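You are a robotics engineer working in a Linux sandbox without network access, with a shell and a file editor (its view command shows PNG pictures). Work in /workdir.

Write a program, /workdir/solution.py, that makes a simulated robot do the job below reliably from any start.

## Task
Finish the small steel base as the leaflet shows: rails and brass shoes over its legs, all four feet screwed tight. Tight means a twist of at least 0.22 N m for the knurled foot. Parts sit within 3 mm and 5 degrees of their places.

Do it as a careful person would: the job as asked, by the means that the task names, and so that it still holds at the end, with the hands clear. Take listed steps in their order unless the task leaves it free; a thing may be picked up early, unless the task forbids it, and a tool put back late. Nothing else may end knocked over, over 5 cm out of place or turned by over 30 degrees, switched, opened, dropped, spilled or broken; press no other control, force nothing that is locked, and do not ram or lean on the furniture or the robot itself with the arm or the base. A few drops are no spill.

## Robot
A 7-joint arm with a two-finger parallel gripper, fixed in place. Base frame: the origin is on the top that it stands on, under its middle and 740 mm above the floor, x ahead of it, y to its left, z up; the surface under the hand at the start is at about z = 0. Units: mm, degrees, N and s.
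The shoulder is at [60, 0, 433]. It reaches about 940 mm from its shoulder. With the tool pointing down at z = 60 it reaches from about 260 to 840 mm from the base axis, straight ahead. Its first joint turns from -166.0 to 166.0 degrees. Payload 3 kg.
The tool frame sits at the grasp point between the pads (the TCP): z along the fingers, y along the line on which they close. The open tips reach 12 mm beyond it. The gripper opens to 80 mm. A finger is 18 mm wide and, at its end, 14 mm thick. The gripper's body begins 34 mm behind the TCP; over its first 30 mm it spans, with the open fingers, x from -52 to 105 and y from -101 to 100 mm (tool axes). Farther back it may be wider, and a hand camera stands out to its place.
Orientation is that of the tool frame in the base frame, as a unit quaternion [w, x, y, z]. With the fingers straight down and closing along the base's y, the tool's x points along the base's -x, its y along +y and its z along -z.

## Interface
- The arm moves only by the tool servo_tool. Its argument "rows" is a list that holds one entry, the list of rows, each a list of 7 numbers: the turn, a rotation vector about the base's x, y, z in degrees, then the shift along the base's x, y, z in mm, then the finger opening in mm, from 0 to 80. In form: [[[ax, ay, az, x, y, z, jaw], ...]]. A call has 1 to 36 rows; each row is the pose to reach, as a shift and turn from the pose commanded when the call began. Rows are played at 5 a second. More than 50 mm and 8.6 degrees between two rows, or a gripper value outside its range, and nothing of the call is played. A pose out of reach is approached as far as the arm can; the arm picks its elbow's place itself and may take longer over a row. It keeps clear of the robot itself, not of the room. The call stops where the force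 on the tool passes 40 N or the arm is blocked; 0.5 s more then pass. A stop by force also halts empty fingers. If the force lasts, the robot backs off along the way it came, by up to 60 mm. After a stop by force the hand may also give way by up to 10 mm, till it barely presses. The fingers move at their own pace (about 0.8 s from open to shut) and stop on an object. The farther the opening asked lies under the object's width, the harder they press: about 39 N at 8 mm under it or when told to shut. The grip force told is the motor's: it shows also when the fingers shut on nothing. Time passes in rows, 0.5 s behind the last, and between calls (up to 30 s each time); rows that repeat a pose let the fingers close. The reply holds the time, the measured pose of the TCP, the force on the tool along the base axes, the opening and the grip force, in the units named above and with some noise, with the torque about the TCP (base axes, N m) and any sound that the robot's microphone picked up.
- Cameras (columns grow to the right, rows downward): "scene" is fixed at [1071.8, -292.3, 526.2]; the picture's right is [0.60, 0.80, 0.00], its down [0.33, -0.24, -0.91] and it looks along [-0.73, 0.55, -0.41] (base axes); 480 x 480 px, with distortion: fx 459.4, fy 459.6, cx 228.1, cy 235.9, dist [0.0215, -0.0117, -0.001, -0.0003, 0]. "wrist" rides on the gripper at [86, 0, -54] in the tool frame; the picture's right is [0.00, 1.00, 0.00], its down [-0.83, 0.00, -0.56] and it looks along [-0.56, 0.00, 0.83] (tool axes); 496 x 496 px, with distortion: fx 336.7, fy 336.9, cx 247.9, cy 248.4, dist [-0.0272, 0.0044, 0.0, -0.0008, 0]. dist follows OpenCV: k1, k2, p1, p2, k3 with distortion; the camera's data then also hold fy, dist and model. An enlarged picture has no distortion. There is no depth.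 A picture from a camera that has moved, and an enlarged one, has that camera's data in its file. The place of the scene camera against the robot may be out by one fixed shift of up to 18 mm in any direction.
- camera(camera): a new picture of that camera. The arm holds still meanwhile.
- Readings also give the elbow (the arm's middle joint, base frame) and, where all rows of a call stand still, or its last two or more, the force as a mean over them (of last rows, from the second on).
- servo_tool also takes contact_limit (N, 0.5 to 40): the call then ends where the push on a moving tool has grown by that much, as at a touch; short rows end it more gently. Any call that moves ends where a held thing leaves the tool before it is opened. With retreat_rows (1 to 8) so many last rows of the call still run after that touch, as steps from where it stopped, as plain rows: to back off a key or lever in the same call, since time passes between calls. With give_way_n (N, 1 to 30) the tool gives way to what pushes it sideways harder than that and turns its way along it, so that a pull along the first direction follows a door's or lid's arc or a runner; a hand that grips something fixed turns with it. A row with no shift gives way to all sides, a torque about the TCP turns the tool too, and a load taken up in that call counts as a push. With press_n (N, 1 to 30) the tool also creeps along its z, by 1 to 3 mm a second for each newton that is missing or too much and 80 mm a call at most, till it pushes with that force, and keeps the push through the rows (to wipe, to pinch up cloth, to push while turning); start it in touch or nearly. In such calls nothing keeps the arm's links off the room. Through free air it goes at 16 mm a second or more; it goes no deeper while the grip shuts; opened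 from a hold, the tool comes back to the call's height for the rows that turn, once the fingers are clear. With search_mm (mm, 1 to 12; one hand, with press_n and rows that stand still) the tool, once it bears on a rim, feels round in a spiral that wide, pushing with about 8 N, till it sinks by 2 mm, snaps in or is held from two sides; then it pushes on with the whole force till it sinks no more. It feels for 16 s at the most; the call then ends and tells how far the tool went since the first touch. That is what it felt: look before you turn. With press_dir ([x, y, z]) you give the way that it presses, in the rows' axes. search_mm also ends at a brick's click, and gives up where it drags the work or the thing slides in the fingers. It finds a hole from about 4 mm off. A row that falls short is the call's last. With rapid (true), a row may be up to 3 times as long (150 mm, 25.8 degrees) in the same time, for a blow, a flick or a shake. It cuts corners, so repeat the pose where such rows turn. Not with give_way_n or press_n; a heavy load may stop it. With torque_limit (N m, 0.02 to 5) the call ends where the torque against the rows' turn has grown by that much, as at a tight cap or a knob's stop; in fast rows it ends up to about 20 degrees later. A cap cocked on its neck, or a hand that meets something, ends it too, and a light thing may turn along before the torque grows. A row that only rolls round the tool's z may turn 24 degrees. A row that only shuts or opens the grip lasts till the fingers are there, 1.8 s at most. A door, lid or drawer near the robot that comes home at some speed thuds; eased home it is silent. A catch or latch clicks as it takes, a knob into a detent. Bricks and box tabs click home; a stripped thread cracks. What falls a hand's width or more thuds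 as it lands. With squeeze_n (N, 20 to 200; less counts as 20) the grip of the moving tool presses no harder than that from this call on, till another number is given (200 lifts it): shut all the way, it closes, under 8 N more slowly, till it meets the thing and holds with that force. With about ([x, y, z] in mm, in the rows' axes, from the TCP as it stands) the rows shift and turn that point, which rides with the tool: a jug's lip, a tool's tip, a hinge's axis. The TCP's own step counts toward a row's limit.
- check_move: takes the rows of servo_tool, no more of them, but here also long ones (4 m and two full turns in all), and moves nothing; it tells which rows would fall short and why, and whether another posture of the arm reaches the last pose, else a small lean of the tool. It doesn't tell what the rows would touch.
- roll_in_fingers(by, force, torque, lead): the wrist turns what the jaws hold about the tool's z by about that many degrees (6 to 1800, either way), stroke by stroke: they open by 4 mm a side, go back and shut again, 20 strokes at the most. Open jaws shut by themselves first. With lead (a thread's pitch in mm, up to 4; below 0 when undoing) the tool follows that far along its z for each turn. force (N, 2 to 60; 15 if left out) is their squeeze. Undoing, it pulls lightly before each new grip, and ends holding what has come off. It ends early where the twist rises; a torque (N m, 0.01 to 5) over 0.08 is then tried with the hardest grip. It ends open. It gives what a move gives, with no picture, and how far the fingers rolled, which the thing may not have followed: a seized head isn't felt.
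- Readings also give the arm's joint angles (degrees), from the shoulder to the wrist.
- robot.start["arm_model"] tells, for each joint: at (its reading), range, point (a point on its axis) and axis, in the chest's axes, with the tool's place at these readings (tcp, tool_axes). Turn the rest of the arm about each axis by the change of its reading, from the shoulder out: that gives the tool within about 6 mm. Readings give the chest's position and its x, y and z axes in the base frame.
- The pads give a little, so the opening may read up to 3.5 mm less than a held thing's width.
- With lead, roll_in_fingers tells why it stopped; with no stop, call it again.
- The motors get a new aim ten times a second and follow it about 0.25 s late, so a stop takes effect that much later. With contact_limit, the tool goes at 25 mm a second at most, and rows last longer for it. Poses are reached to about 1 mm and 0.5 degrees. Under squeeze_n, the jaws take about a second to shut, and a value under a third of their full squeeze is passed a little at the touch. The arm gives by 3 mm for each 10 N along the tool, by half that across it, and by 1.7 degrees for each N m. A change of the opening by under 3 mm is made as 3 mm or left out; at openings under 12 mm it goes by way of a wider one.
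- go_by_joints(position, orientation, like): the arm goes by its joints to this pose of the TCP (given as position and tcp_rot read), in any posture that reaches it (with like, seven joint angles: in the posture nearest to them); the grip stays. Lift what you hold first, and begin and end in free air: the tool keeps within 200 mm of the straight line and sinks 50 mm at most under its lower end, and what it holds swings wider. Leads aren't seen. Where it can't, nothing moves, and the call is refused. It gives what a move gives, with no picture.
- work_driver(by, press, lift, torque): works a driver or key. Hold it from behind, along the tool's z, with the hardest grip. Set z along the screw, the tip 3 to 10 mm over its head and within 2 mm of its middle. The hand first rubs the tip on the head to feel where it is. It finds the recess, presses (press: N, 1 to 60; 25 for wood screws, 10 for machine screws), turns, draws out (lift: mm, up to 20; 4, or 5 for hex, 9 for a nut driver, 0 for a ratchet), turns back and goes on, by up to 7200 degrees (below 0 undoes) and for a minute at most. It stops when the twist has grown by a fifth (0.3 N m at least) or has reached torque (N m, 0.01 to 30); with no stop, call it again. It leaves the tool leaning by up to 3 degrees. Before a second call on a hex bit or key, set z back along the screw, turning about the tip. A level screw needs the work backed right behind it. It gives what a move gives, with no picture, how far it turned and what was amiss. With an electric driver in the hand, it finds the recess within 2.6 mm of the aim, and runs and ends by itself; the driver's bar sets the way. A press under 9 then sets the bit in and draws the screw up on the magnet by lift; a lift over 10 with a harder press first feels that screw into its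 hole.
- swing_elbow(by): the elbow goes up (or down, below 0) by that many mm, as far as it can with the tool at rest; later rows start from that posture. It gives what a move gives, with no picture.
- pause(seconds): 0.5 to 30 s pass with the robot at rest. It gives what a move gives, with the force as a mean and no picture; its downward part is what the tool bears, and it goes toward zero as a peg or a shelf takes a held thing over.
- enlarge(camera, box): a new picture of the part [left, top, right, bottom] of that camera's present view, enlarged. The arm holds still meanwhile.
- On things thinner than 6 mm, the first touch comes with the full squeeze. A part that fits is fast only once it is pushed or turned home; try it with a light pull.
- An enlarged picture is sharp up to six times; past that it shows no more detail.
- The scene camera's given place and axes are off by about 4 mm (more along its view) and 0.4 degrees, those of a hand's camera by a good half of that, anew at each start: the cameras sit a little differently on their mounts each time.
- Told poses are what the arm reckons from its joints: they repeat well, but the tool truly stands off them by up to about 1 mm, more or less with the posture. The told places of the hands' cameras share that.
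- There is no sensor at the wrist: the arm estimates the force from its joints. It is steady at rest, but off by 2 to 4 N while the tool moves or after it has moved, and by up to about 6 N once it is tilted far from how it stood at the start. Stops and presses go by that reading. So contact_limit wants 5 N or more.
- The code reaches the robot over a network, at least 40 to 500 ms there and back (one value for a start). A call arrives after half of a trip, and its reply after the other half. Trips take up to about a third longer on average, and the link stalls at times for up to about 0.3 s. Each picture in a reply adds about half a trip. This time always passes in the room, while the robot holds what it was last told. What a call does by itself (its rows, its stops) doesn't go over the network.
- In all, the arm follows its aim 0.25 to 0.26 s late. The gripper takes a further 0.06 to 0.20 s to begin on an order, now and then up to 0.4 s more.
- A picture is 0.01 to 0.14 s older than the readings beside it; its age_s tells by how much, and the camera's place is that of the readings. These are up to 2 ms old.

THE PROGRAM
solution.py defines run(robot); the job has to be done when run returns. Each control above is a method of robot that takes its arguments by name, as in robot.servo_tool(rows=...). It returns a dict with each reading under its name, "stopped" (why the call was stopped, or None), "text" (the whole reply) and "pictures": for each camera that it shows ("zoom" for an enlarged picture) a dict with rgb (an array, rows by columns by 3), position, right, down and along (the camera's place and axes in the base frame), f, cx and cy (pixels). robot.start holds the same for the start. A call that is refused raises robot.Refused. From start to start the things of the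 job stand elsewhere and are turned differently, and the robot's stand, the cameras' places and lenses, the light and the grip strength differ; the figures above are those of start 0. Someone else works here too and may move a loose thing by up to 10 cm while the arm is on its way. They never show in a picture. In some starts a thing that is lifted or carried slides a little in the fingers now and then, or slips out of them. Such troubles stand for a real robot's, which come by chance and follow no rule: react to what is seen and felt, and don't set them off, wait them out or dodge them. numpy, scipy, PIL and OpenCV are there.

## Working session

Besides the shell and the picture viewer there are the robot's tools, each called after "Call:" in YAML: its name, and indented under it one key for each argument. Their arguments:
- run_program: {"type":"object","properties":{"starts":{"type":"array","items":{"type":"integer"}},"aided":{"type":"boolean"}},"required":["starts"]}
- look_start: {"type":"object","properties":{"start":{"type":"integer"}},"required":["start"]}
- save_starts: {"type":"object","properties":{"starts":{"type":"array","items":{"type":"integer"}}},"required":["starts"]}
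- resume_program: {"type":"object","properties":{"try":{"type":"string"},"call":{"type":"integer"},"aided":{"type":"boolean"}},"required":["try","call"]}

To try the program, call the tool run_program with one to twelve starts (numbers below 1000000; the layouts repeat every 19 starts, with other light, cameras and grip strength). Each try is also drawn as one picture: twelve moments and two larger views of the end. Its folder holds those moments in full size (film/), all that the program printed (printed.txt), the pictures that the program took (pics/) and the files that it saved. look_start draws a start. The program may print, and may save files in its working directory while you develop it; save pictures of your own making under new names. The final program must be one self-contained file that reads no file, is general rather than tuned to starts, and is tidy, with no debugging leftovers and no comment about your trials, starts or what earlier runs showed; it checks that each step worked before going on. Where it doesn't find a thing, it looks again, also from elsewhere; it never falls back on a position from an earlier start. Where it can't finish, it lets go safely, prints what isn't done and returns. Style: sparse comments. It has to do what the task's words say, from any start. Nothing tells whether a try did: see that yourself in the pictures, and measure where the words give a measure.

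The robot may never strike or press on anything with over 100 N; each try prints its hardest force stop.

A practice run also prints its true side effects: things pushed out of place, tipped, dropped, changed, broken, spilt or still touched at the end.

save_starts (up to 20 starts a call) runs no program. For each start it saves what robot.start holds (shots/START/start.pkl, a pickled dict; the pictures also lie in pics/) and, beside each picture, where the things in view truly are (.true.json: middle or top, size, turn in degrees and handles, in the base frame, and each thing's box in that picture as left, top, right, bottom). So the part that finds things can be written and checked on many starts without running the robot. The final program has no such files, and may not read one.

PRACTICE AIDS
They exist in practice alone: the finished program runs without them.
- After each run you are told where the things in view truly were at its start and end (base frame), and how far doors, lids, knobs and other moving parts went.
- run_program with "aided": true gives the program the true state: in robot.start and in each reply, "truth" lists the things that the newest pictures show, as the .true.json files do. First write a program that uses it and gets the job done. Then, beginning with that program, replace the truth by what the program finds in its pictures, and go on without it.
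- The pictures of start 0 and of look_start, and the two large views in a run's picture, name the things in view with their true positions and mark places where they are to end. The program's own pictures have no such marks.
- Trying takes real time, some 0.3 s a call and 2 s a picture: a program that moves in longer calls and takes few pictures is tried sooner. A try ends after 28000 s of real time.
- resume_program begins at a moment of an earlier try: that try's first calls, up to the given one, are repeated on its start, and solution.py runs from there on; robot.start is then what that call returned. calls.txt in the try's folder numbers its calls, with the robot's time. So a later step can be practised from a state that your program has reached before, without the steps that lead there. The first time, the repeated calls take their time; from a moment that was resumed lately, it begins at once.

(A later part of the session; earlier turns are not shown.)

```bash
cd /workdir; ls dev; cat dev/full.sh; wc -l dev/p*.py solution.py
```

```text
a.png
b.png
bak17
bak21
bak22
dbg.py
ds.py
e1.py
e2.py
e3.py
e4.py
e5.py
e_lib.py
ed.py
full.sh
ik.py
lg.py
m_scene0.png
m_scene12.png
m_wrist0.png
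m_wrist12.png
maps.py
mc.py
mc1.txt
mc2.txt
mc3.txt
mcw.py
mk.sh
ml.py
mont.py
mv.py
nt.sh
o1.txt
o2.txt
off.py
old_p1.py
old_p2.py
old_p3.py
p0_head.py
p1_vision.py
p2_arm.py
p3_room.py
p4_plan.py
p5_job.py
r1.py
r2.py
sheet.py
sk.py
sm.sh
sp.py
st.py
t.py
tw.py
v0.py
v1.py
v10.py
v11.py
v12.py
v13.py
v14.py
v15.py
v16.py
v17.py
v18.py
v19.py
v2.py
v3.py
v4.py
v5.py
v6.py
v7.py
v8.py
v9.py
why.py
x0.py
x1.py
x2.py
x3.py
#!/bin/bash
cd /workdir/dev; ./mk.sh p0_head.py p1_vision.py p2_arm.py p3_room.py p4_plan.py p5_job.py "$@"
   120 dev/p0_head.py
   392 dev/p1_vision.py
   324 dev/p2_arm.py
   195 dev/p3_room.py
   339 dev/p4_plan.py
   488 dev/p5_job.py
  1893 solution.py
  3751 total
```

```bash
cd /workdir/dev; cat mk.sh dbg.py; cat p0_head.py p2_arm.py
```

```text
#!/bin/bash
cd /workdir/dev; cat "$@" dbg.py > ../solution.py; python3 -m py_compile ../solution.py


import pickle as _pk, time as _time
np.set_printoptions(suppress=True,linewidth=250,precision=2)
_LOG=[];_CALLS=[];_NOTES=[]
def note(*a): _NOTES.append(f"{SPY.n} t={SPY.last['t']:.0f} c={_time.process_time():.0f} "+' '.join(map(str,a)))
_print=print
class _Abort(BaseException): pass
_MAXT=5
def print(*a):
    note('PRINT',*a); _print(*a)
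    if sum('looking again' in n for n in _NOTES)==_MAXT and 'looking again' in str(a): Job.finish=lambda s:None; raise _Abort
class _Spy:
    def __init__(s,r): s.r=r; s.start=r.start; s.Refused=r.Refused; s.n=0; s.last=r.start; s.truth={}
    def __getattr__(s,name):
        f=getattr(s.r,name)
        def g(**kw):
            rep=f(**kw); s.n+=1
            if 'position' in rep: s.last=rep
            for p in rep.get('pictures',{}).values():
                _LOG.append(dict(p,rgb=cv2.imencode('.jpg',p['rgb'],[1,97])[1],n=s.n,tag='wide' if name=='camera' else 'zoom',truth=rep.get('truth'),tcp=s.last['position'],quat=s.last['tcp_rot'],opening=s.last['opening']))
            if rep.get('stopped') and 'as much as was asked' not in rep['stopped'] and name=='servo_tool': note('STOPPED',rep['stopped'])
            if any(k.startswith(('sound','heard')) for k in rep): note('SOUND',[(k,v) for k,v in rep.items() if k.startswith(('sound','heard'))])
            _CALLS.append(f"{s.n} {name} { {k:v for k,v in kw.items() if k!='rows'} } rows={len(kw['rows'][0]) if 'rows' in kw else ''} | "+' ; '.join(l for l in rep['text'].split('\n') if not l.startswith(('chest','elbow','joints allow'))))
            return rep
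        return g
_run=run
def run(robot):
    global SPY
    SPY=_Spy(robot); t0=_time.time()
    try: _run(SPY)
    except _Abort: pass
    finally:
        note('real',round(_time.time()-t0))
        _pk.dump(_LOG,open('log.pkl','wb')); open('spy.txt','w').write('\n'.join(_CALLS)); open('notes.txt','w').write('\n'.join(_NOTES)+'\n')
"""Finishes the steel base: long rails, short rails, brass shoes, then the four feet."""
import contextlib
import copy
import functools
import itertools

import cv2
import numpy as np
from scipy.optimize import least_squares
from scipy.spatial.transform import Rotation as Rot

LEG_TOP, SPAN_X, SPAN_Y = 140.0, 250.0, 160.0
LEGS = np.array([[x * SPAN_X / 2, y * SPAN_Y / 2, 0] for x, y in ((1, 1), (-1, 1), (-1, -1), (1, -1))])
UP = np.array([0.0, 0.0, 1.0])


def rz(deg):
    return Rot.from_euler("z", deg, degrees=True)


def ry(deg):
    return Rot.from_euler("y", deg, degrees=True)


def wrap(deg, period=360.0):
    return (deg + period / 2) % period - period / 2


def bearing(v):
    return float(np.degrees(np.arctan2(v[1], v[0])))


def norm(v):
    return float(np.linalg.norm(v))


def angle(a, b):
    return float(np.degrees((a * b.inv()).magnitude()))


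def slant(v):
    """How far a direction is off straight up."""
    return float(np.degrees(np.arctan2(norm(v[:2]), v[2])))


class Pose:
    def __init__(self, p, R=None):
        self.p = np.array(p, float)
        self.R = Rot.identity() if R is None else R

    def __call__(self, points):
        return self.R.apply(points) + self.p

    def __mul__(self, other):
        return Pose(self(other.p), self.R * other.R)

    def __add__(self, shift):
        return Pose(self.p + shift, self.R)

    def inv(self):
        return Pose(-self.R.inv().apply(self.p), self.R.inv())

    def axis(self, i):
        return self.R.as_matrix()[:, i]

    @property
    def yaw(self):
        return bearing(self.axis(0))


def spin(R):
    return Pose([0, 0, 0], R)


class Solid:
    """A box, or a cylinder along z, given by its ranges in the pose's axes."""

    def __init__(self, x, y, z, pose=Pose([0, 0, 0]), is_round=False):
        ranges = np.array([r if np.ndim(r) else (-r, r) for r in (x, y, z)], float)
        self.half, self.is_round = np.ptp(ranges, axis=1) / 2, is_round
        self.middle, self.axes = pose(ranges.mean(1)), pose.R.as_matrix()
        self.extent = np.abs(self.axes) @ self.half

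    def local(self, points):
        return (points - self.middle) @ self.axes

    def distance(self, points):
        q = np.abs(self.local(points))
        if self.is_round:
            q = np.stack([np.hypot(q[..., 0], q[..., 1]), 0 * q[..., 1], q[..., 2]], -1)
        q = q - self.half
        return np.linalg.norm(np.maximum(q, 0), axis=-1) + np.minimum(q.max(-1), 0)

    def hides(self, eye, points, spare=0.0):
        a, ray = self.local(eye), self.local(points) - self.local(eye) + 1e-9
        near, far = (-self.half - spare - a) / ray, (self.half + spare - a) / ray
        return np.maximum(np.minimum(near, far).max(-1), 0) < np.minimum(np.maximum(near, far).min(-1), 1)

    def skin(self, step):
        ticks = (np.linspace(-1, 1, int(2 * h / step) + 2) for h in self.half)
        grid = np.stack(np.meshgrid(*ticks), -1).reshape(-1, 3)
        grid = grid[np.abs(grid).max(1) == 1]
        if self.is_round:
            grid[:, :2] /= np.maximum(np.linalg.norm(grid[:, :2], axis=1, keepdims=True), 1)
        return (grid * self.half) @ self.axes.T + self.middle


def gap(points, solids, far=40.0):
    """The least distance between the points and the solids, up to far."""
    low, high = points.min(0), points.max(0)
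    for s in solids:
        if (s.middle + s.extent + max(far, 0) > low).all() and (s.middle - s.extent - max(far, 0) < high).all():
            far = min(far, s.distance(points).min())
    return far


def hidden(eye, points, solids, spare=1.0):
    return functools.reduce(np.logical_or, (s.hides(eye, points, spare) for s in solids), np.zeros(len(points), bool))


# ---------------------------------------------------------------- moving

class Trouble(Exception):
    """A step didn't work."""


class Missing(Trouble):
    """A thing isn't where it was looked for."""


class Blocked(Trouble):
    """There is no free way for the hand."""


def tool(yaw, tilt=0.0):
    """Fingers down with the camera looking towards yaw; tilt swings the fingers away from there, the camera up."""
    return rz(yaw) * ry(180 + tilt)


def fingers(jaw, pose=Pose([0, 0, 0])):
    return [Solid(x, (s * jaw / 2, s * (jaw / 2 + thick)), z, pose)
            for s in (-1, 1) for x, thick, z in ((9.5, 14, (-6, 12)), (10.5, 19, (-20, -6)), (11, 26, (-37, -20)))]


@functools.lru_cache
def finger_skin(jaw):
    return np.vstack([s.skin(6) for s in fingers(jaw)])


PALM = np.vstack([s.skin(14) for s in (
    Solid(23, 102, (-60, -34)), Solid(30, 101, (-103, -60)), Solid((-52, -30), 17, (-98, -56)),
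    Solid((30, 75), 22, (-90, -56)), Solid((75, 108), 22, (-90, -46)), Solid(25, 90, (-160, -103)),
    Solid(47, 47, (-260, -103), is_round=True))])
WRIST = np.vstack([s.skin(18) for s in (  # x along the forearm, z along the sixth joint
    Solid(53, 53, (-50, 132), is_round=True), Solid((-200, 0), 36, (55, 122)), Solid((-330, -170), 52, 55))])
ELBOW = Solid(68, 68, (-100, 100), is_round=True).skin(25)
UPPER_ARM, FOREARM, FOLDED, CRUISE = 326.6, 392.8, 216.0, 305.0


def told_pose(reply):
    return Pose(reply["position"], Rot.from_quat(np.roll(reply["tcp_rot"], -1)))


def blend(a, b, t):
    return Pose(a.p + t * (b.p - a.p), Rot.from_rotvec(t * (b.R * a.R.inv()).as_rotvec()) * a.R)


def steps(path, mm, deg):
    """Poses along path(0..1), easing in and out, no farther apart than given."""
    n = 1
    while True:
        t = np.linspace(0, 1, n + 1)
        poses = [path(s) for s in t - 0.6 * np.sin(2 * np.pi * t) / (2 * np.pi)]
        worst = max(max(norm(a.p - b.p) / mm, angle(a.R, b.R) / deg) for a, b in zip(poses, poses[1:]))
        if worst <= 1:
            return poses[1:]
        n = max(n + 1, int(n * worst))


def straight(*poses, mm=40.0, deg=8.0):
    return [p for a, b in zip(poses, poses[1:]) for p in steps(functools.partial(blend, a, b), mm, deg)]


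class Reach:
    """The arm's geometry."""

    def __init__(self, start):
        model, chest = start["arm_model"], np.array(start["chest axes"])
        self.pivots, self.hinges = model["point"] @ chest + start["chest position"], model["axis"] @ chest
        self.hinges /= np.linalg.norm(self.hinges, axis=1, keepdims=True)
        self.home, self.limits, self.shoulder = np.array(model["at"]), np.array(model["range"]).T, self.pivots[1]
        self.tcp = told_pose(start).p, told_pose(start).R.as_matrix()

    def forward(self, joints):
        """The tool's place and axes, then a point on each joint's axis, and that axis."""
        R, p, pivots, hinges = np.eye(3), np.zeros(3), [], []
        for pivot, hinge, turn in zip(self.pivots, self.hinges, np.radians(joints - self.home)):
            pivots.append(R @ pivot + p)
            hinges.append(R @ hinge)
            R = R @ cv2.Rodrigues(hinge * turn)[0]
            p = pivots[-1] - R @ pivot
        return R @ self.tcp[0] + p, R @ self.tcp[1], np.array(pivots), np.array(hinges)

    def place(self, joints):
        p, R, _, _ = self.forward(joints)
        return Pose(p, Rot.from_matrix(R))

    def links(self, joints):
        """Points all over the wrist, the forearm and the elbow."""
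        _, _, pivots, hinges = self.forward(joints)
        return np.vstack([pivots[i] + points @ [hinges[i - 1], np.cross(hinges[i], hinges[i - 1]), hinges[i]]
                          for i, points in ((5, WRIST), (3, ELBOW))])

    def trace(self, joints, poses):
        """The joint angles with which the servo follows the poses. None where it can't."""
        low, high, found = np.minimum(self.limits[0] + 1, joints - 0.5), np.maximum(self.limits[1] - 1, joints + 0.5), []
        for pose in poses:
            axes = pose.R.as_matrix()
            for _ in range(30):
                p, R, pivots, hinges = self.forward(joints)
                error = np.r_[(pose.p - p) / 1000, cv2.Rodrigues(axes @ R.T)[0].ravel()]
                if norm(error[:3]) < 0.001 and norm(error[3:]) < 0.01:
                    break
                jac = np.vstack([np.cross(hinges, p - pivots).T / 1000, hinges.T])
                step = np.degrees(jac.T @ np.linalg.solve(jac @ jac.T + 1e-5 * np.eye(6), error))
                joints = joints + step / max(np.abs(step).max() / 6, 1)
            else:
                return None
            if (joints < low).any() or (joints > high).any():
                return None
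            found.append(joints)
        return found

    def posture(self, pose):
        """The joint angles for a pose high up, with the elbow up. None where there are none."""
        w, a, b = self.wrist(pose) - self.shoulder, UPPER_ARM, FOREARM
        d, z = norm(w), rz(-bearing(w)).apply(pose.axis(2))
        lift, fold = np.degrees(np.arccos(np.clip([(a * a + d * d - b * b) / (2 * a * d),
                                                   (a * a + b * b - d * d) / (2 * a * b)], -1, 1)))
        shoulder, elbow = slant(w) - lift - 14.6, 206.7 - fold
        wrist = 180 - shoulder - elbow - np.degrees(np.arctan2(z[0], -z[2]))
        joints = np.clip([bearing(w), shoulder, 0, elbow, 0, wrist, -self.polar(pose)[3]], *self.limits)
        found = self.trace(joints, [pose])
        return None if found is None else found[0]

    def polar(self, pose):
        """Radius, bearing and height about the shoulder, then the hand's roll and lean against that bearing."""
        d = pose.p - self.shoulder
        local = rz(-bearing(d)) * pose.R * ry(180)
        q = local.as_quat()
        roll = wrap(np.degrees(2 * np.arctan2(q[2], q[3])) - 45) + 45
        return np.r_[norm(d[:2]), bearing(d), pose.p[2], roll, (local * rz(-roll)).as_rotvec()]

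    def unpolar(self, v):
        return Pose(self.shoulder * [1, 1, 0] + rz(v[1]).apply([v[0], 0, v[2]]),
                    rz(v[1]) * Rot.from_rotvec(v[4:]) * rz(v[3]) * ry(180))

    def arc(self, *poses, mm=45.0):
        """Round the robot rather than through it, and the way round that the wrist can roll."""
        marks = [self.polar(p) for p in poses]
        return [self.unfold(p, FOLDED) for a, b in zip(marks, marks[1:])
                for p in steps(lambda t: self.unpolar(a + t * (b - a)), mm, 8.0)]

    def unfold(self, pose, distance=FOLDED + 12):
        """The pose, moved outward where the arm can't fold that far."""
        while norm(self.wrist(pose) - self.shoulder) < distance:
            pose = pose + rz(bearing(pose.p - self.shoulder)).apply([3.0, 0, 0])
        return pose

    def above(self, pose, radius=330.0, height=CRUISE):
        """The place at cruising height from which the hand comes down to this pose."""
        v = self.polar(pose)
        v[0], v[2], v[3] = np.clip(v[0], radius, 750), max(v[2], height), np.clip(v[3], -103, 193)
        return self.unfold(self.unpolar(v))

    def wrist(self, pose):
        back = pose.p - 207 * pose.axis(2)
        inward = np.cross(pose.axis(2), np.cross(back - self.shoulder, UP))
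        return back + 88 * inward / norm(inward)

    def spare(self, pose):
        """About how many mm the pose lies inside the arm's reach."""
        distance = norm(self.wrist(pose) - self.shoulder)
        return min(1.5 * (distance - FOLDED), UPPER_ARM + FOREARM - 2 - distance, 3 * (158 - abs(self.polar(pose)[3] - 45)))


class Arm(Reach):
    """goal is the pose last commanded, at the one last measured."""

    def __init__(self, robot):
        super().__init__(robot.start)
        self.robot = robot
        self.read(robot.start)
        self.goal, self.jaw = self.at, 80.0
        self.camera = self.at.inv() * View(robot.start["pictures"]["wrist"]).pose

    def read(self, reply):
        self.at, self.opening, self.twist = told_pose(reply), reply["opening"], reply["moment"][2]
        self.joints = np.array(reply["joint angles"])
        return reply.get("stopped")

    def rows(self, poses):
        return [[[*map(float, (p.R * self.goal.R.inv()).as_rotvec(degrees=True)), *map(float, p.p - self.goal.p),
                  float(self.jaw)] for p in poses]]

    def play(self, poses, jaw=None, may_stop=False, **options):
        """Runs the poses. Gives why they were stopped, or None."""
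        self.jaw = self.jaw if jaw is None else jaw
        for i in range(0, len(poses), 36):
            path = [self.goal, *poses[i:i + 36]]
            stopped = self.read(self.robot.servo_tool(rows=self.rows(path[1:]), **options))
            self.goal = path[-1]
            if stopped and "row's line" in stopped:
                passed = (blend(a, b, t) for a, b in zip(path, path[1:]) for t in np.linspace(0, 1, 9))
                self.goal = min(passed, key=lambda p: norm(p.p - self.at.p) + angle(p.R, self.at.R))
            if (stopped and "row's line" not in stopped) or norm(self.at.p - self.goal.p) > 7:
                self.goal, stopped = self.at, stopped or "it fell short"
            if stopped and not may_stop:
                raise Trouble("the arm was stopped: " + stopped.split(";")[0])
            if stopped:
                return stopped
        return None

    def move(self, *poses, mm=40.0, deg=8.0, rest=0, **options):
        return self.play(straight(self.goal, *poses, mm=mm, deg=deg) + [poses[-1]] * rest, **options)

    def feel(self, *poses, limit=6.0):
        """Goes slowly till something is touched. Tells whether it was."""
        stopped = self.move(*poses, mm=4.0, deg=2.0, rest=1, may_stop=True, contact_limit=limit)
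        if stopped and "the force on the tool" not in stopped:
            raise Trouble("the arm was stopped: " + stopped.split(";")[0])
        return bool(stopped)

    def grip(self, jaw, **options):
        self.play([self.goal] * 4, jaw=jaw, **options)

    def trim(self):
        """At rest in free air: takes in part of what lies between the commanded and the measured pose."""
        self.goal = Pose(blend(self.goal, self.at, 0.45).p, blend(self.goal, self.at, 0.3).R)

    def swing(self, pose, joints, splits=3):
        """Goes by the joints, in shorter stages where the robot refuses a long one."""
        try:
            stopped = self.read(self.robot.go_by_joints(position=pose.p.tolist(), like=joints.tolist(),
                                                        orientation=np.roll(pose.R.as_quat(), 1).tolist()))
        except self.robot.Refused as refusal:
            note('swing refused', self.joints.round(), joints.round(), str(refusal)[:150])  # DBG
            if not splits:
                raise Trouble(f"the arm didn't go by its joints: {refusal}") from None
            halfway = (self.joints + joints) / 2
            self.swing(self.place(halfway), halfway, splits - 1)
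            return self.swing(pose, joints, splits - 1)
        if np.abs(self.joints - joints).max() > 15: note('swing off', self.joints.round(), joints.round())  # DBG
        self.goal = self.at if stopped else pose
        if stopped:
            raise Trouble("the arm was stopped: " + stopped.split(";")[0])

    def can_follow(self, poses):
        poses = [poses[i] for i in sorted(set(np.linspace(0, len(poses) - 1, 36).astype(int)))]
        try:
            text = self.robot.check_move(rows=self.rows(poses))["text"]
            if "would fall short" in text: note('check', text[text.find('('):][:110])  # DBG
            return "would fall short" not in text
        except self.robot.Refused:
            return False


class Eyes:
    def __init__(self, arm):
        self.arm, self.robot, self.mount = arm, arm.robot, np.zeros(6)
        self.lens, self.wood = self.robot.start["pictures"]["wrist"], None

    def expected(self, pose):
        """The view that the hand's camera has from this pose of the tool."""
        camera = pose * self.arm.camera
        right, down, along = camera.R.as_matrix().T
        picture = dict(self.lens, position=camera.p, right=right, down=down, along=along)
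        return View(picture, self.mount, fingers(self.arm.opening, pose))

    def taken(self, picture):
        self.arm.at = View(picture).pose * self.arm.camera.inv()
        return View(picture, self.mount, fingers(self.arm.opening, self.arm.at))

    def wide(self):
        return self.taken(self.robot.camera(camera="wrist")["pictures"]["wrist"])

    def zoom(self, points, margin):
        """An enlarged view of these points and that many mm about them."""
        view, points = self.expected(self.arm.at), np.atleast_2d(points)
        uv = np.clip(view.project(points), 0, view.size)
        half = np.ptp(uv, axis=0).max() / 2 + margin * view.scale(points.mean(0))
        if half > 0.4 * view.size:
            return self.wide()
        half = int(max(half, view.size / 12 + 1))
        u, v = np.clip((uv.min(0) + uv.max(0)) / 2, half, view.size - half).astype(int).tolist()
        reply = self.robot.enlarge(camera="wrist", box=[u - half, v - half, u + half, v + half])
        return self.taken(reply["pictures"]["zoom"])

    def post(self, point, yaw, tilt, distance, slope, side=0.0):
        """The tool's pose with the camera that far from the point, looking at it slope degrees off the vertical."""
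        eye = point + (rz(yaw) * ry(-slope)).apply([0, side, distance])
        return Pose(eye - tool(yaw, tilt).apply(self.arm.camera.p), tool(yaw, tilt))

    def tint(self, kind, view, points):
        """How much these points look like the kind, against the table's wood and in whatever light."""
        light, red, blue = (tones(sample(view.rgb, view.project(points)[None])[0]) - self.wood).T
        return np.maximum(kind.tint(light, red, blue), kind.tint(0, red, blue)).mean()

    def spot(self, kind, point, doubt):
        """Finds a round thing near the point. Gives its place and the view, or None."""
        reach = doubt + kind.size[0] / 2 + 2
        view = self.zoom(point, reach + 2)
        slack = (4, 4, 5, 0, 0, 0) if kind is HEAD else (2, 2, 0, 0, 0, 0)
        for pose in Plan(view, point, reach, kind.step).peaks(kind)[:3]:
            share, pose = fit(view, kind.outline, pose, slack, (2.5, 1.5) * (kind is HEAD) + (1.0, 0.6, 0.4))
            note('spot', kind.name, round(share, 2), (pose.p - point).round(1), kind.tint and round(self.tint(kind, view, pose(kind.face)), 2))  # DBG
            if share > 0.5 and (not kind.tint or self.tint(kind, view, pose(kind.face)) > 0.42):
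                return pose.p, view
        return None

    def calibrate(self, ring, go):
        """Looks at one leg's ring from all round to learn how the camera truly sits on the hand."""
        ahead, sights = bearing(ring - self.arm.shoulder), []
        for yaw, *rest in ((180, 34, 330, 0, 0), (180, 0, 130, 15, 0), (90, 0, 130, 45, 0), (90, 0, 230, 12, 80),
                           (0, 0, 130, 15, -45), (0, -15, 150, 50, 0), (0, 25, 130, 0, 0), (-85, 0, 130, 15, 0),
                           (-85, 0, 130, 50, 40)):
            pose = self.post(ring, ahead + yaw, *rest)
            with contextlib.suppress(Blocked):
                go(pose)
                found = self.spot(RING, ring, 10)
                if found:
                    sights.append((found[1].picture, found[1].project(found[0])))
        if len(sights) < 6:
            raise Trouble("the leg's ring wasn't seen often enough to check the camera")

        def misses(x):
            views = [View(picture, x[:6]) for picture, _ in sights]
            off = [(v.project(x[6:]) - uv) / v.scale(x[6:]) for v, (_, uv) in zip(views, sights)]
            return np.r_[np.ravel(off) / 0.12, x[:3] / 0.4, x[3:6] / 2.5, (x[8] - LEG_TOP) / 1.0]

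        self.mount = least_squares(misses, np.r_[np.zeros(6), ring], loss="soft_l1").x[:6]
        note('calib', len(sights), self.mount)  # DBG
```

```bash
cd /workdir/dev; cat p3_room.py
```

```text
# ---------------------------------------------------------------- what is where

STAND = [Solid((-190, 150), (-125, 217), (60, 100)), Solid(125, 125, (0, 60), is_round=True),
         Solid((-187, -133), (143, 197), (100, 1200), is_round=True), Solid((-100, 60), 85, (100, 520)),
         Solid((-20, 140), 80, (100, 520), is_round=True)]
BEHIND = [((-540, -55), (0, 200), (0, 320), Pose([0, 148, -LEG_TOP], Rot.from_euler("x", -31, degrees=True))),  # the leaflet
          (1500, (0, 130), (0, 1200), Pose([0, 370, -LEG_TOP]))]  # the wall
SLOTS = {LONG: [Pose([0, s * SPAN_Y / 2, -46]) for s in (-1, 1)],
         SHORT: [Pose([s * SPAN_X / 2, 0, -32], rz(90)) for s in (-1, 1)],
         SHOE: [Pose(leg + 2.6 * UP) for leg in LEGS],
         FOOT: [Pose(leg + 22.6 * UP) for leg in LEGS]}


class Part:
    def __init__(self, kind, pose):
        self.kind, self.pose = kind, pose

    @property
    def middle(self):
        return self.pose(self.kind.middle)

    @property
    def lean(self):
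        return slant(self.pose.axis(2))

    @property
    def rest(self):
        return min((tilt for tilt, _ in self.kind.rests), key=lambda tilt: abs(tilt - self.lean))

    def solids(self):
        length, width, height = self.kind.size
        if self.kind is FOOT:
            return [Solid(r, r, z, self.pose, True) for r, z in ((18, (-14, 0)), (8.5, (-20, -14)), (4, (-35, -20)))]
        if self.kind is BASE:
            return [Solid(length / 2, width / 2, (-height, 23 - height), self.pose)] + [
                Solid(r, r, z, self.pose * Pose(leg)) for leg in LEGS for r, z in ((19, (-68, -60)), (12, (-height, 0)))]
        return [Solid(length / 2, width / 2, (-height, 0), self.pose)]

    def skin(self, step=9.0):
        return np.vstack([s.skin(step) for s in self.solids()])

    def overlaps(self, solids):
        return gap(np.vstack([self.skin(), self.middle]), solids) < -4


class Room:
    """The base (its pose lies amid the tops of its legs), the filled slots, the loose parts and the bare table."""
    CELL, CORNER = 5.0, np.array([-550.0, -900.0])

    def __init__(self, eyes):
        self.eyes, self.base, self.rack, self.fixed = eyes, None, None, list(STAND)
        self.filled, self.loose, self.table = set(), [], np.zeros((361, 361), bool)

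    def open_slots(self, kind):
        return [i for i in range(len(SLOTS[kind])) if (kind, i) not in self.filled]

    def slot(self, kind, i):
        return self.base * SLOTS[kind][i]

    def parts(self, kind):
        return [p for p in self.loose if p.kind is kind]

    def missing(self, kind):
        return len(self.open_slots(kind)) - len(self.parts(kind))

    def solids(self, *without):
        parts = [Part(kind, pose) for kind, pose in ((BASE, self.base), (RACK, self.rack)) if pose]
        parts += [Part(kind, self.slot(kind, i)) for kind, i in self.filled]
        return self.fixed + [s for p in parts + self.loose if p not in without for s in p.solids()]

    def cells(self, points):
        return np.clip(np.rint((points[..., :2] - self.CORNER) / self.CELL), 0, len(self.table) - 1).astype(np.int32)

    def elbow_room(self, solids=()):
        """A function that tells how far points lie from anything but bare table."""
        bare = cv2.morphologyEx(self.table.astype(np.uint8), cv2.MORPH_CLOSE, np.ones((5, 5), np.uint8))
        for solid in solids:
            cv2.fillConvexPoly(bare, cv2.convexHull(self.cells(solid.skin(1e4 if not solid.is_round else 8))), 0)
        distance = cv2.distanceTransform(bare, cv2.DIST_L2, 5) * self.CELL
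        return lambda points: distance.T[tuple(np.moveaxis(self.cells(points), -1, 0))]

    def fit_rails(self, view):
        """Refits the base by the rails that are on it. Tells whether they were seen."""
        def outline(eye):
            edges = []
            for kind, slot in ((kind, SLOTS[kind][i]) for kind, i in self.filled if kind in RAILS):
                points, tangents = kind.outline(slot.inv()(eye))
                keep = ~hidden(eye, slot(points), [s for s in solids if s.middle[2] + s.extent[2] > slot.p[2] + 1])
                edges.append((slot(points[keep]), slot.R.apply(tangents[keep])))
            return join(*edges)

        solids = [s for kind, i in self.filled for s in Part(kind, SLOTS[kind][i]).solids()]
        solids += [Solid(14, 14, (-60, 0), Pose(leg)) for leg in LEGS]
        share, pose = fit(view, outline, self.base, (4, 4, 0, 0, 0, 2), (6, 3, 1.5), give=1.0)
        note('fit_rails', round(share, 2), pose.p, round(pose.yaw, 1))  # DBG
        if share > 0.5:
            self.base = pose
        return share > 0.5

    def holds(self, kind, i):
        """Whether the outline and the tint of a rail or shoe are seen in this slot."""
        slot = self.slot(kind, i)
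        view = self.eyes.zoom(Part(kind, slot).skin(30), 18)
        solids = [s for s in self.solids() if s.middle[2] + s.extent[2] > slot.p[2] + 1] + view.fingers
        solids += [Solid(15, 15, (-60, 0), self.base * Pose(leg)) for leg in LEGS if kind in RAILS]
        plan = Plan(view, slot(kind.middle), kind.size[0] / 2 + 45, 0.8, solids)
        poses = [fit(view, kind.outline, start, (2, 2, 3, 0.3, 0.3, 1.5), (2.5, 1.2, 0.6), solids)[1]
                 for start in (slot, plan.align(kind, slot, 8)[1])]
        share, pose = best_of((support(view, kind.outline, pose, solids, 0.6).mean(), pose) for pose in poses)
        face = pose(kind.face)
        face = face[view.shows(face) & ~hidden(view.eye, face, solids)]
        if share < 0.55 or not len(face):
            note('height', kind.name, i, round(share, 2))  # DBG
            return False
        tint = self.eyes.tint(kind, view, face)
        note('height', kind.name, i, round(share, 2), round(tint, 2), pose.p - slot.p)  # DBG
        return tint > 0.42 and pose.p[2] - slot.p[2] < 3.5

    def locate(self, part, view):
        """Refits a part that lies about where it was. Tells whether it is there."""
        kind, solids, upward = part.kind, self.solids(part), np.abs(part.pose.R.inv().apply(UP))
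        plan = Plan(view, part.middle, kind.size[0] / 2 + 45, 0.8, solids + view.fingers)
        flat = kind is not FOOT and upward.max() > 0.9999
        slack = (*(3 - 2.2 * upward), *(3 * upward if flat else (3, 3, 3 * (kind is not FOOT))))
        share, pose = best_of(fit(view, kind.outline, start, slack, (2.5, 1.2, 0.6), solids, 0.6 + kind.rough)
                              for start in (part.pose, plan.align(kind, part.pose, 9)[1]))
        note('locate', part.kind.name, round(share, 2), (pose.p - part.pose.p).round(1))  # DBG
        if share > kind.sure:
            part.pose = pose
        return share > kind.sure

    def identify(self, kind, pose, *without):
        """Takes a closer look at what may be a part, and finds how it lies. Gives the part or None."""
        solids, middle, fits = self.solids(*without), pose(kind.middle), []
        view = self.eyes.zoom(Part(kind, pose).skin(1e4), 30)
        plan, ray = Plan(view, middle, kind.size[0] / 2 + 40, 1.0, solids + view.fingers), middle - view.eye
        racked = kind is FOOT and self.rack and (np.abs(self.rack.inv()(middle))[:2] < (120, 12)).all()
        for tilt, height in kind.rests:
            height += 4.3 * (bool(racked) and not tilt)
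            at = view.eye + ray * (height - view.eye[2]) / ray[2]
            yaws = (pose.yaw + np.arange(-3, 4) if kind in RAILS else range(0, 360, 15) if 0 < tilt < 180 else
                    range(0, 90, 10) if kind is SHOE else [0])
            aligned = sorted((plan.align(kind, kind.lying(at, yaw, tilt, height), 16) for yaw in yaws), key=lambda a: -a[0])
            for _, start in aligned[:3 if 0 < tilt < 180 else 1]:
                upward = np.abs(start.R.inv().apply(UP))
                slack = (*(3 - 2.2 * upward), *((4, 4, 0) if kind is FOOT else 4 * upward))
                share, found = fit(view, kind.outline, start, slack, (2.5, 1.2, 0.7), solids, 0.7 + kind.rough / 2)
                if kind in RAILS and share < 0.65:
                    loosely = fit(view, kind.outline, start, (10, 8, 15, 6, 8, 3), (8, 4, 2, 1.2), solids, 0.7)
                    share, found = best_of([(share, found), (loosely[0] - 0.12, loosely[1])])
                seen = len(visible(view, kind.outline, found, solids)[0]) / len(kind.outline(found.inv()(view.eye))[0])
                fits.append((share - 0.08 * (tilt > 0) - max(0.6 - seen, 0), Part(kind, found)))
        share, part = best_of(fits)
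        note('identify', kind.name, np.round([f[0] for f in fits], 2), part.middle.round(0), round(part.lean))  # DBG
        return part if share > max(kind.sure, 0.52) else None

    def scan(self, ease=1.0):
        """From high up: drops the parts that are gone and adds those that are new."""
        view = self.eyes.wide()
        centre = view.ground(0)
        near = Plan(view, centre, 330, 3, self.solids() + view.fingers)
        table = self.eyes.wood = np.median(tones(near.rgb)[near.seen], axis=0)

        def peaks(kind, solids, ease=1.0):
            return Plan(view, centre + UP * kind.size[2], 520, kind.step, solids + view.fingers).peaks(kind, table, ease)

        if self.rack is None:
            self.rack = next(iter(peaks(RACK, self.solids(*self.loose))), None)
        for kind in filter(self.open_slots, SLOTS):
            found = peaks(kind, self.solids(*self.loose), ease)
            for part in self.parts(kind):
                skin = part.skin(30)
                in_sight = view.shows(skin, 10) & ~hidden(view.eye, skin, self.solids(*self.loose) + view.fingers)
                stays = part.lean < 15 and any(
                    norm((p.p - part.pose.p)[:2]) < 4 and (kind is FOOT or abs(wrap(p.yaw - part.pose.yaw, 90)) < 8)
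                    for p in found)
                if not stays and in_sight.mean() > 0.6:
                    again = self.identify(kind, part.pose, part)
                    self.loose.remove(part)
                    self.loose += [again] if again else []
            tries = 2 + 2 * self.missing(kind)
            for pose in found:
                guess = Part(kind, pose)
                known = [s for p in self.loose if p.kind is kind or p.kind not in RAILS for s in p.solids()]
                if tries and self.missing(kind) > 0 and not guess.overlaps(known + STAND):
                    tries -= 1
                    part = self.identify(kind, pose)
                    if part and not part.overlaps(known):
                        self.loose.append(part)
        whole = Plan(view, [*(self.CORNER + 900), 0], 900, self.CELL, view.fingers)
        light, red, blue = np.moveaxis(tones(whole.rgb) - table, -1, 0)
        wood = (np.abs(red) < 0.07) & (np.abs(blue + 0.03) < 0.1) & (light > -1.1) & (light < 0.4)
        self.table |= whole.seen & (wood | whole.shade(self.solids()))
```

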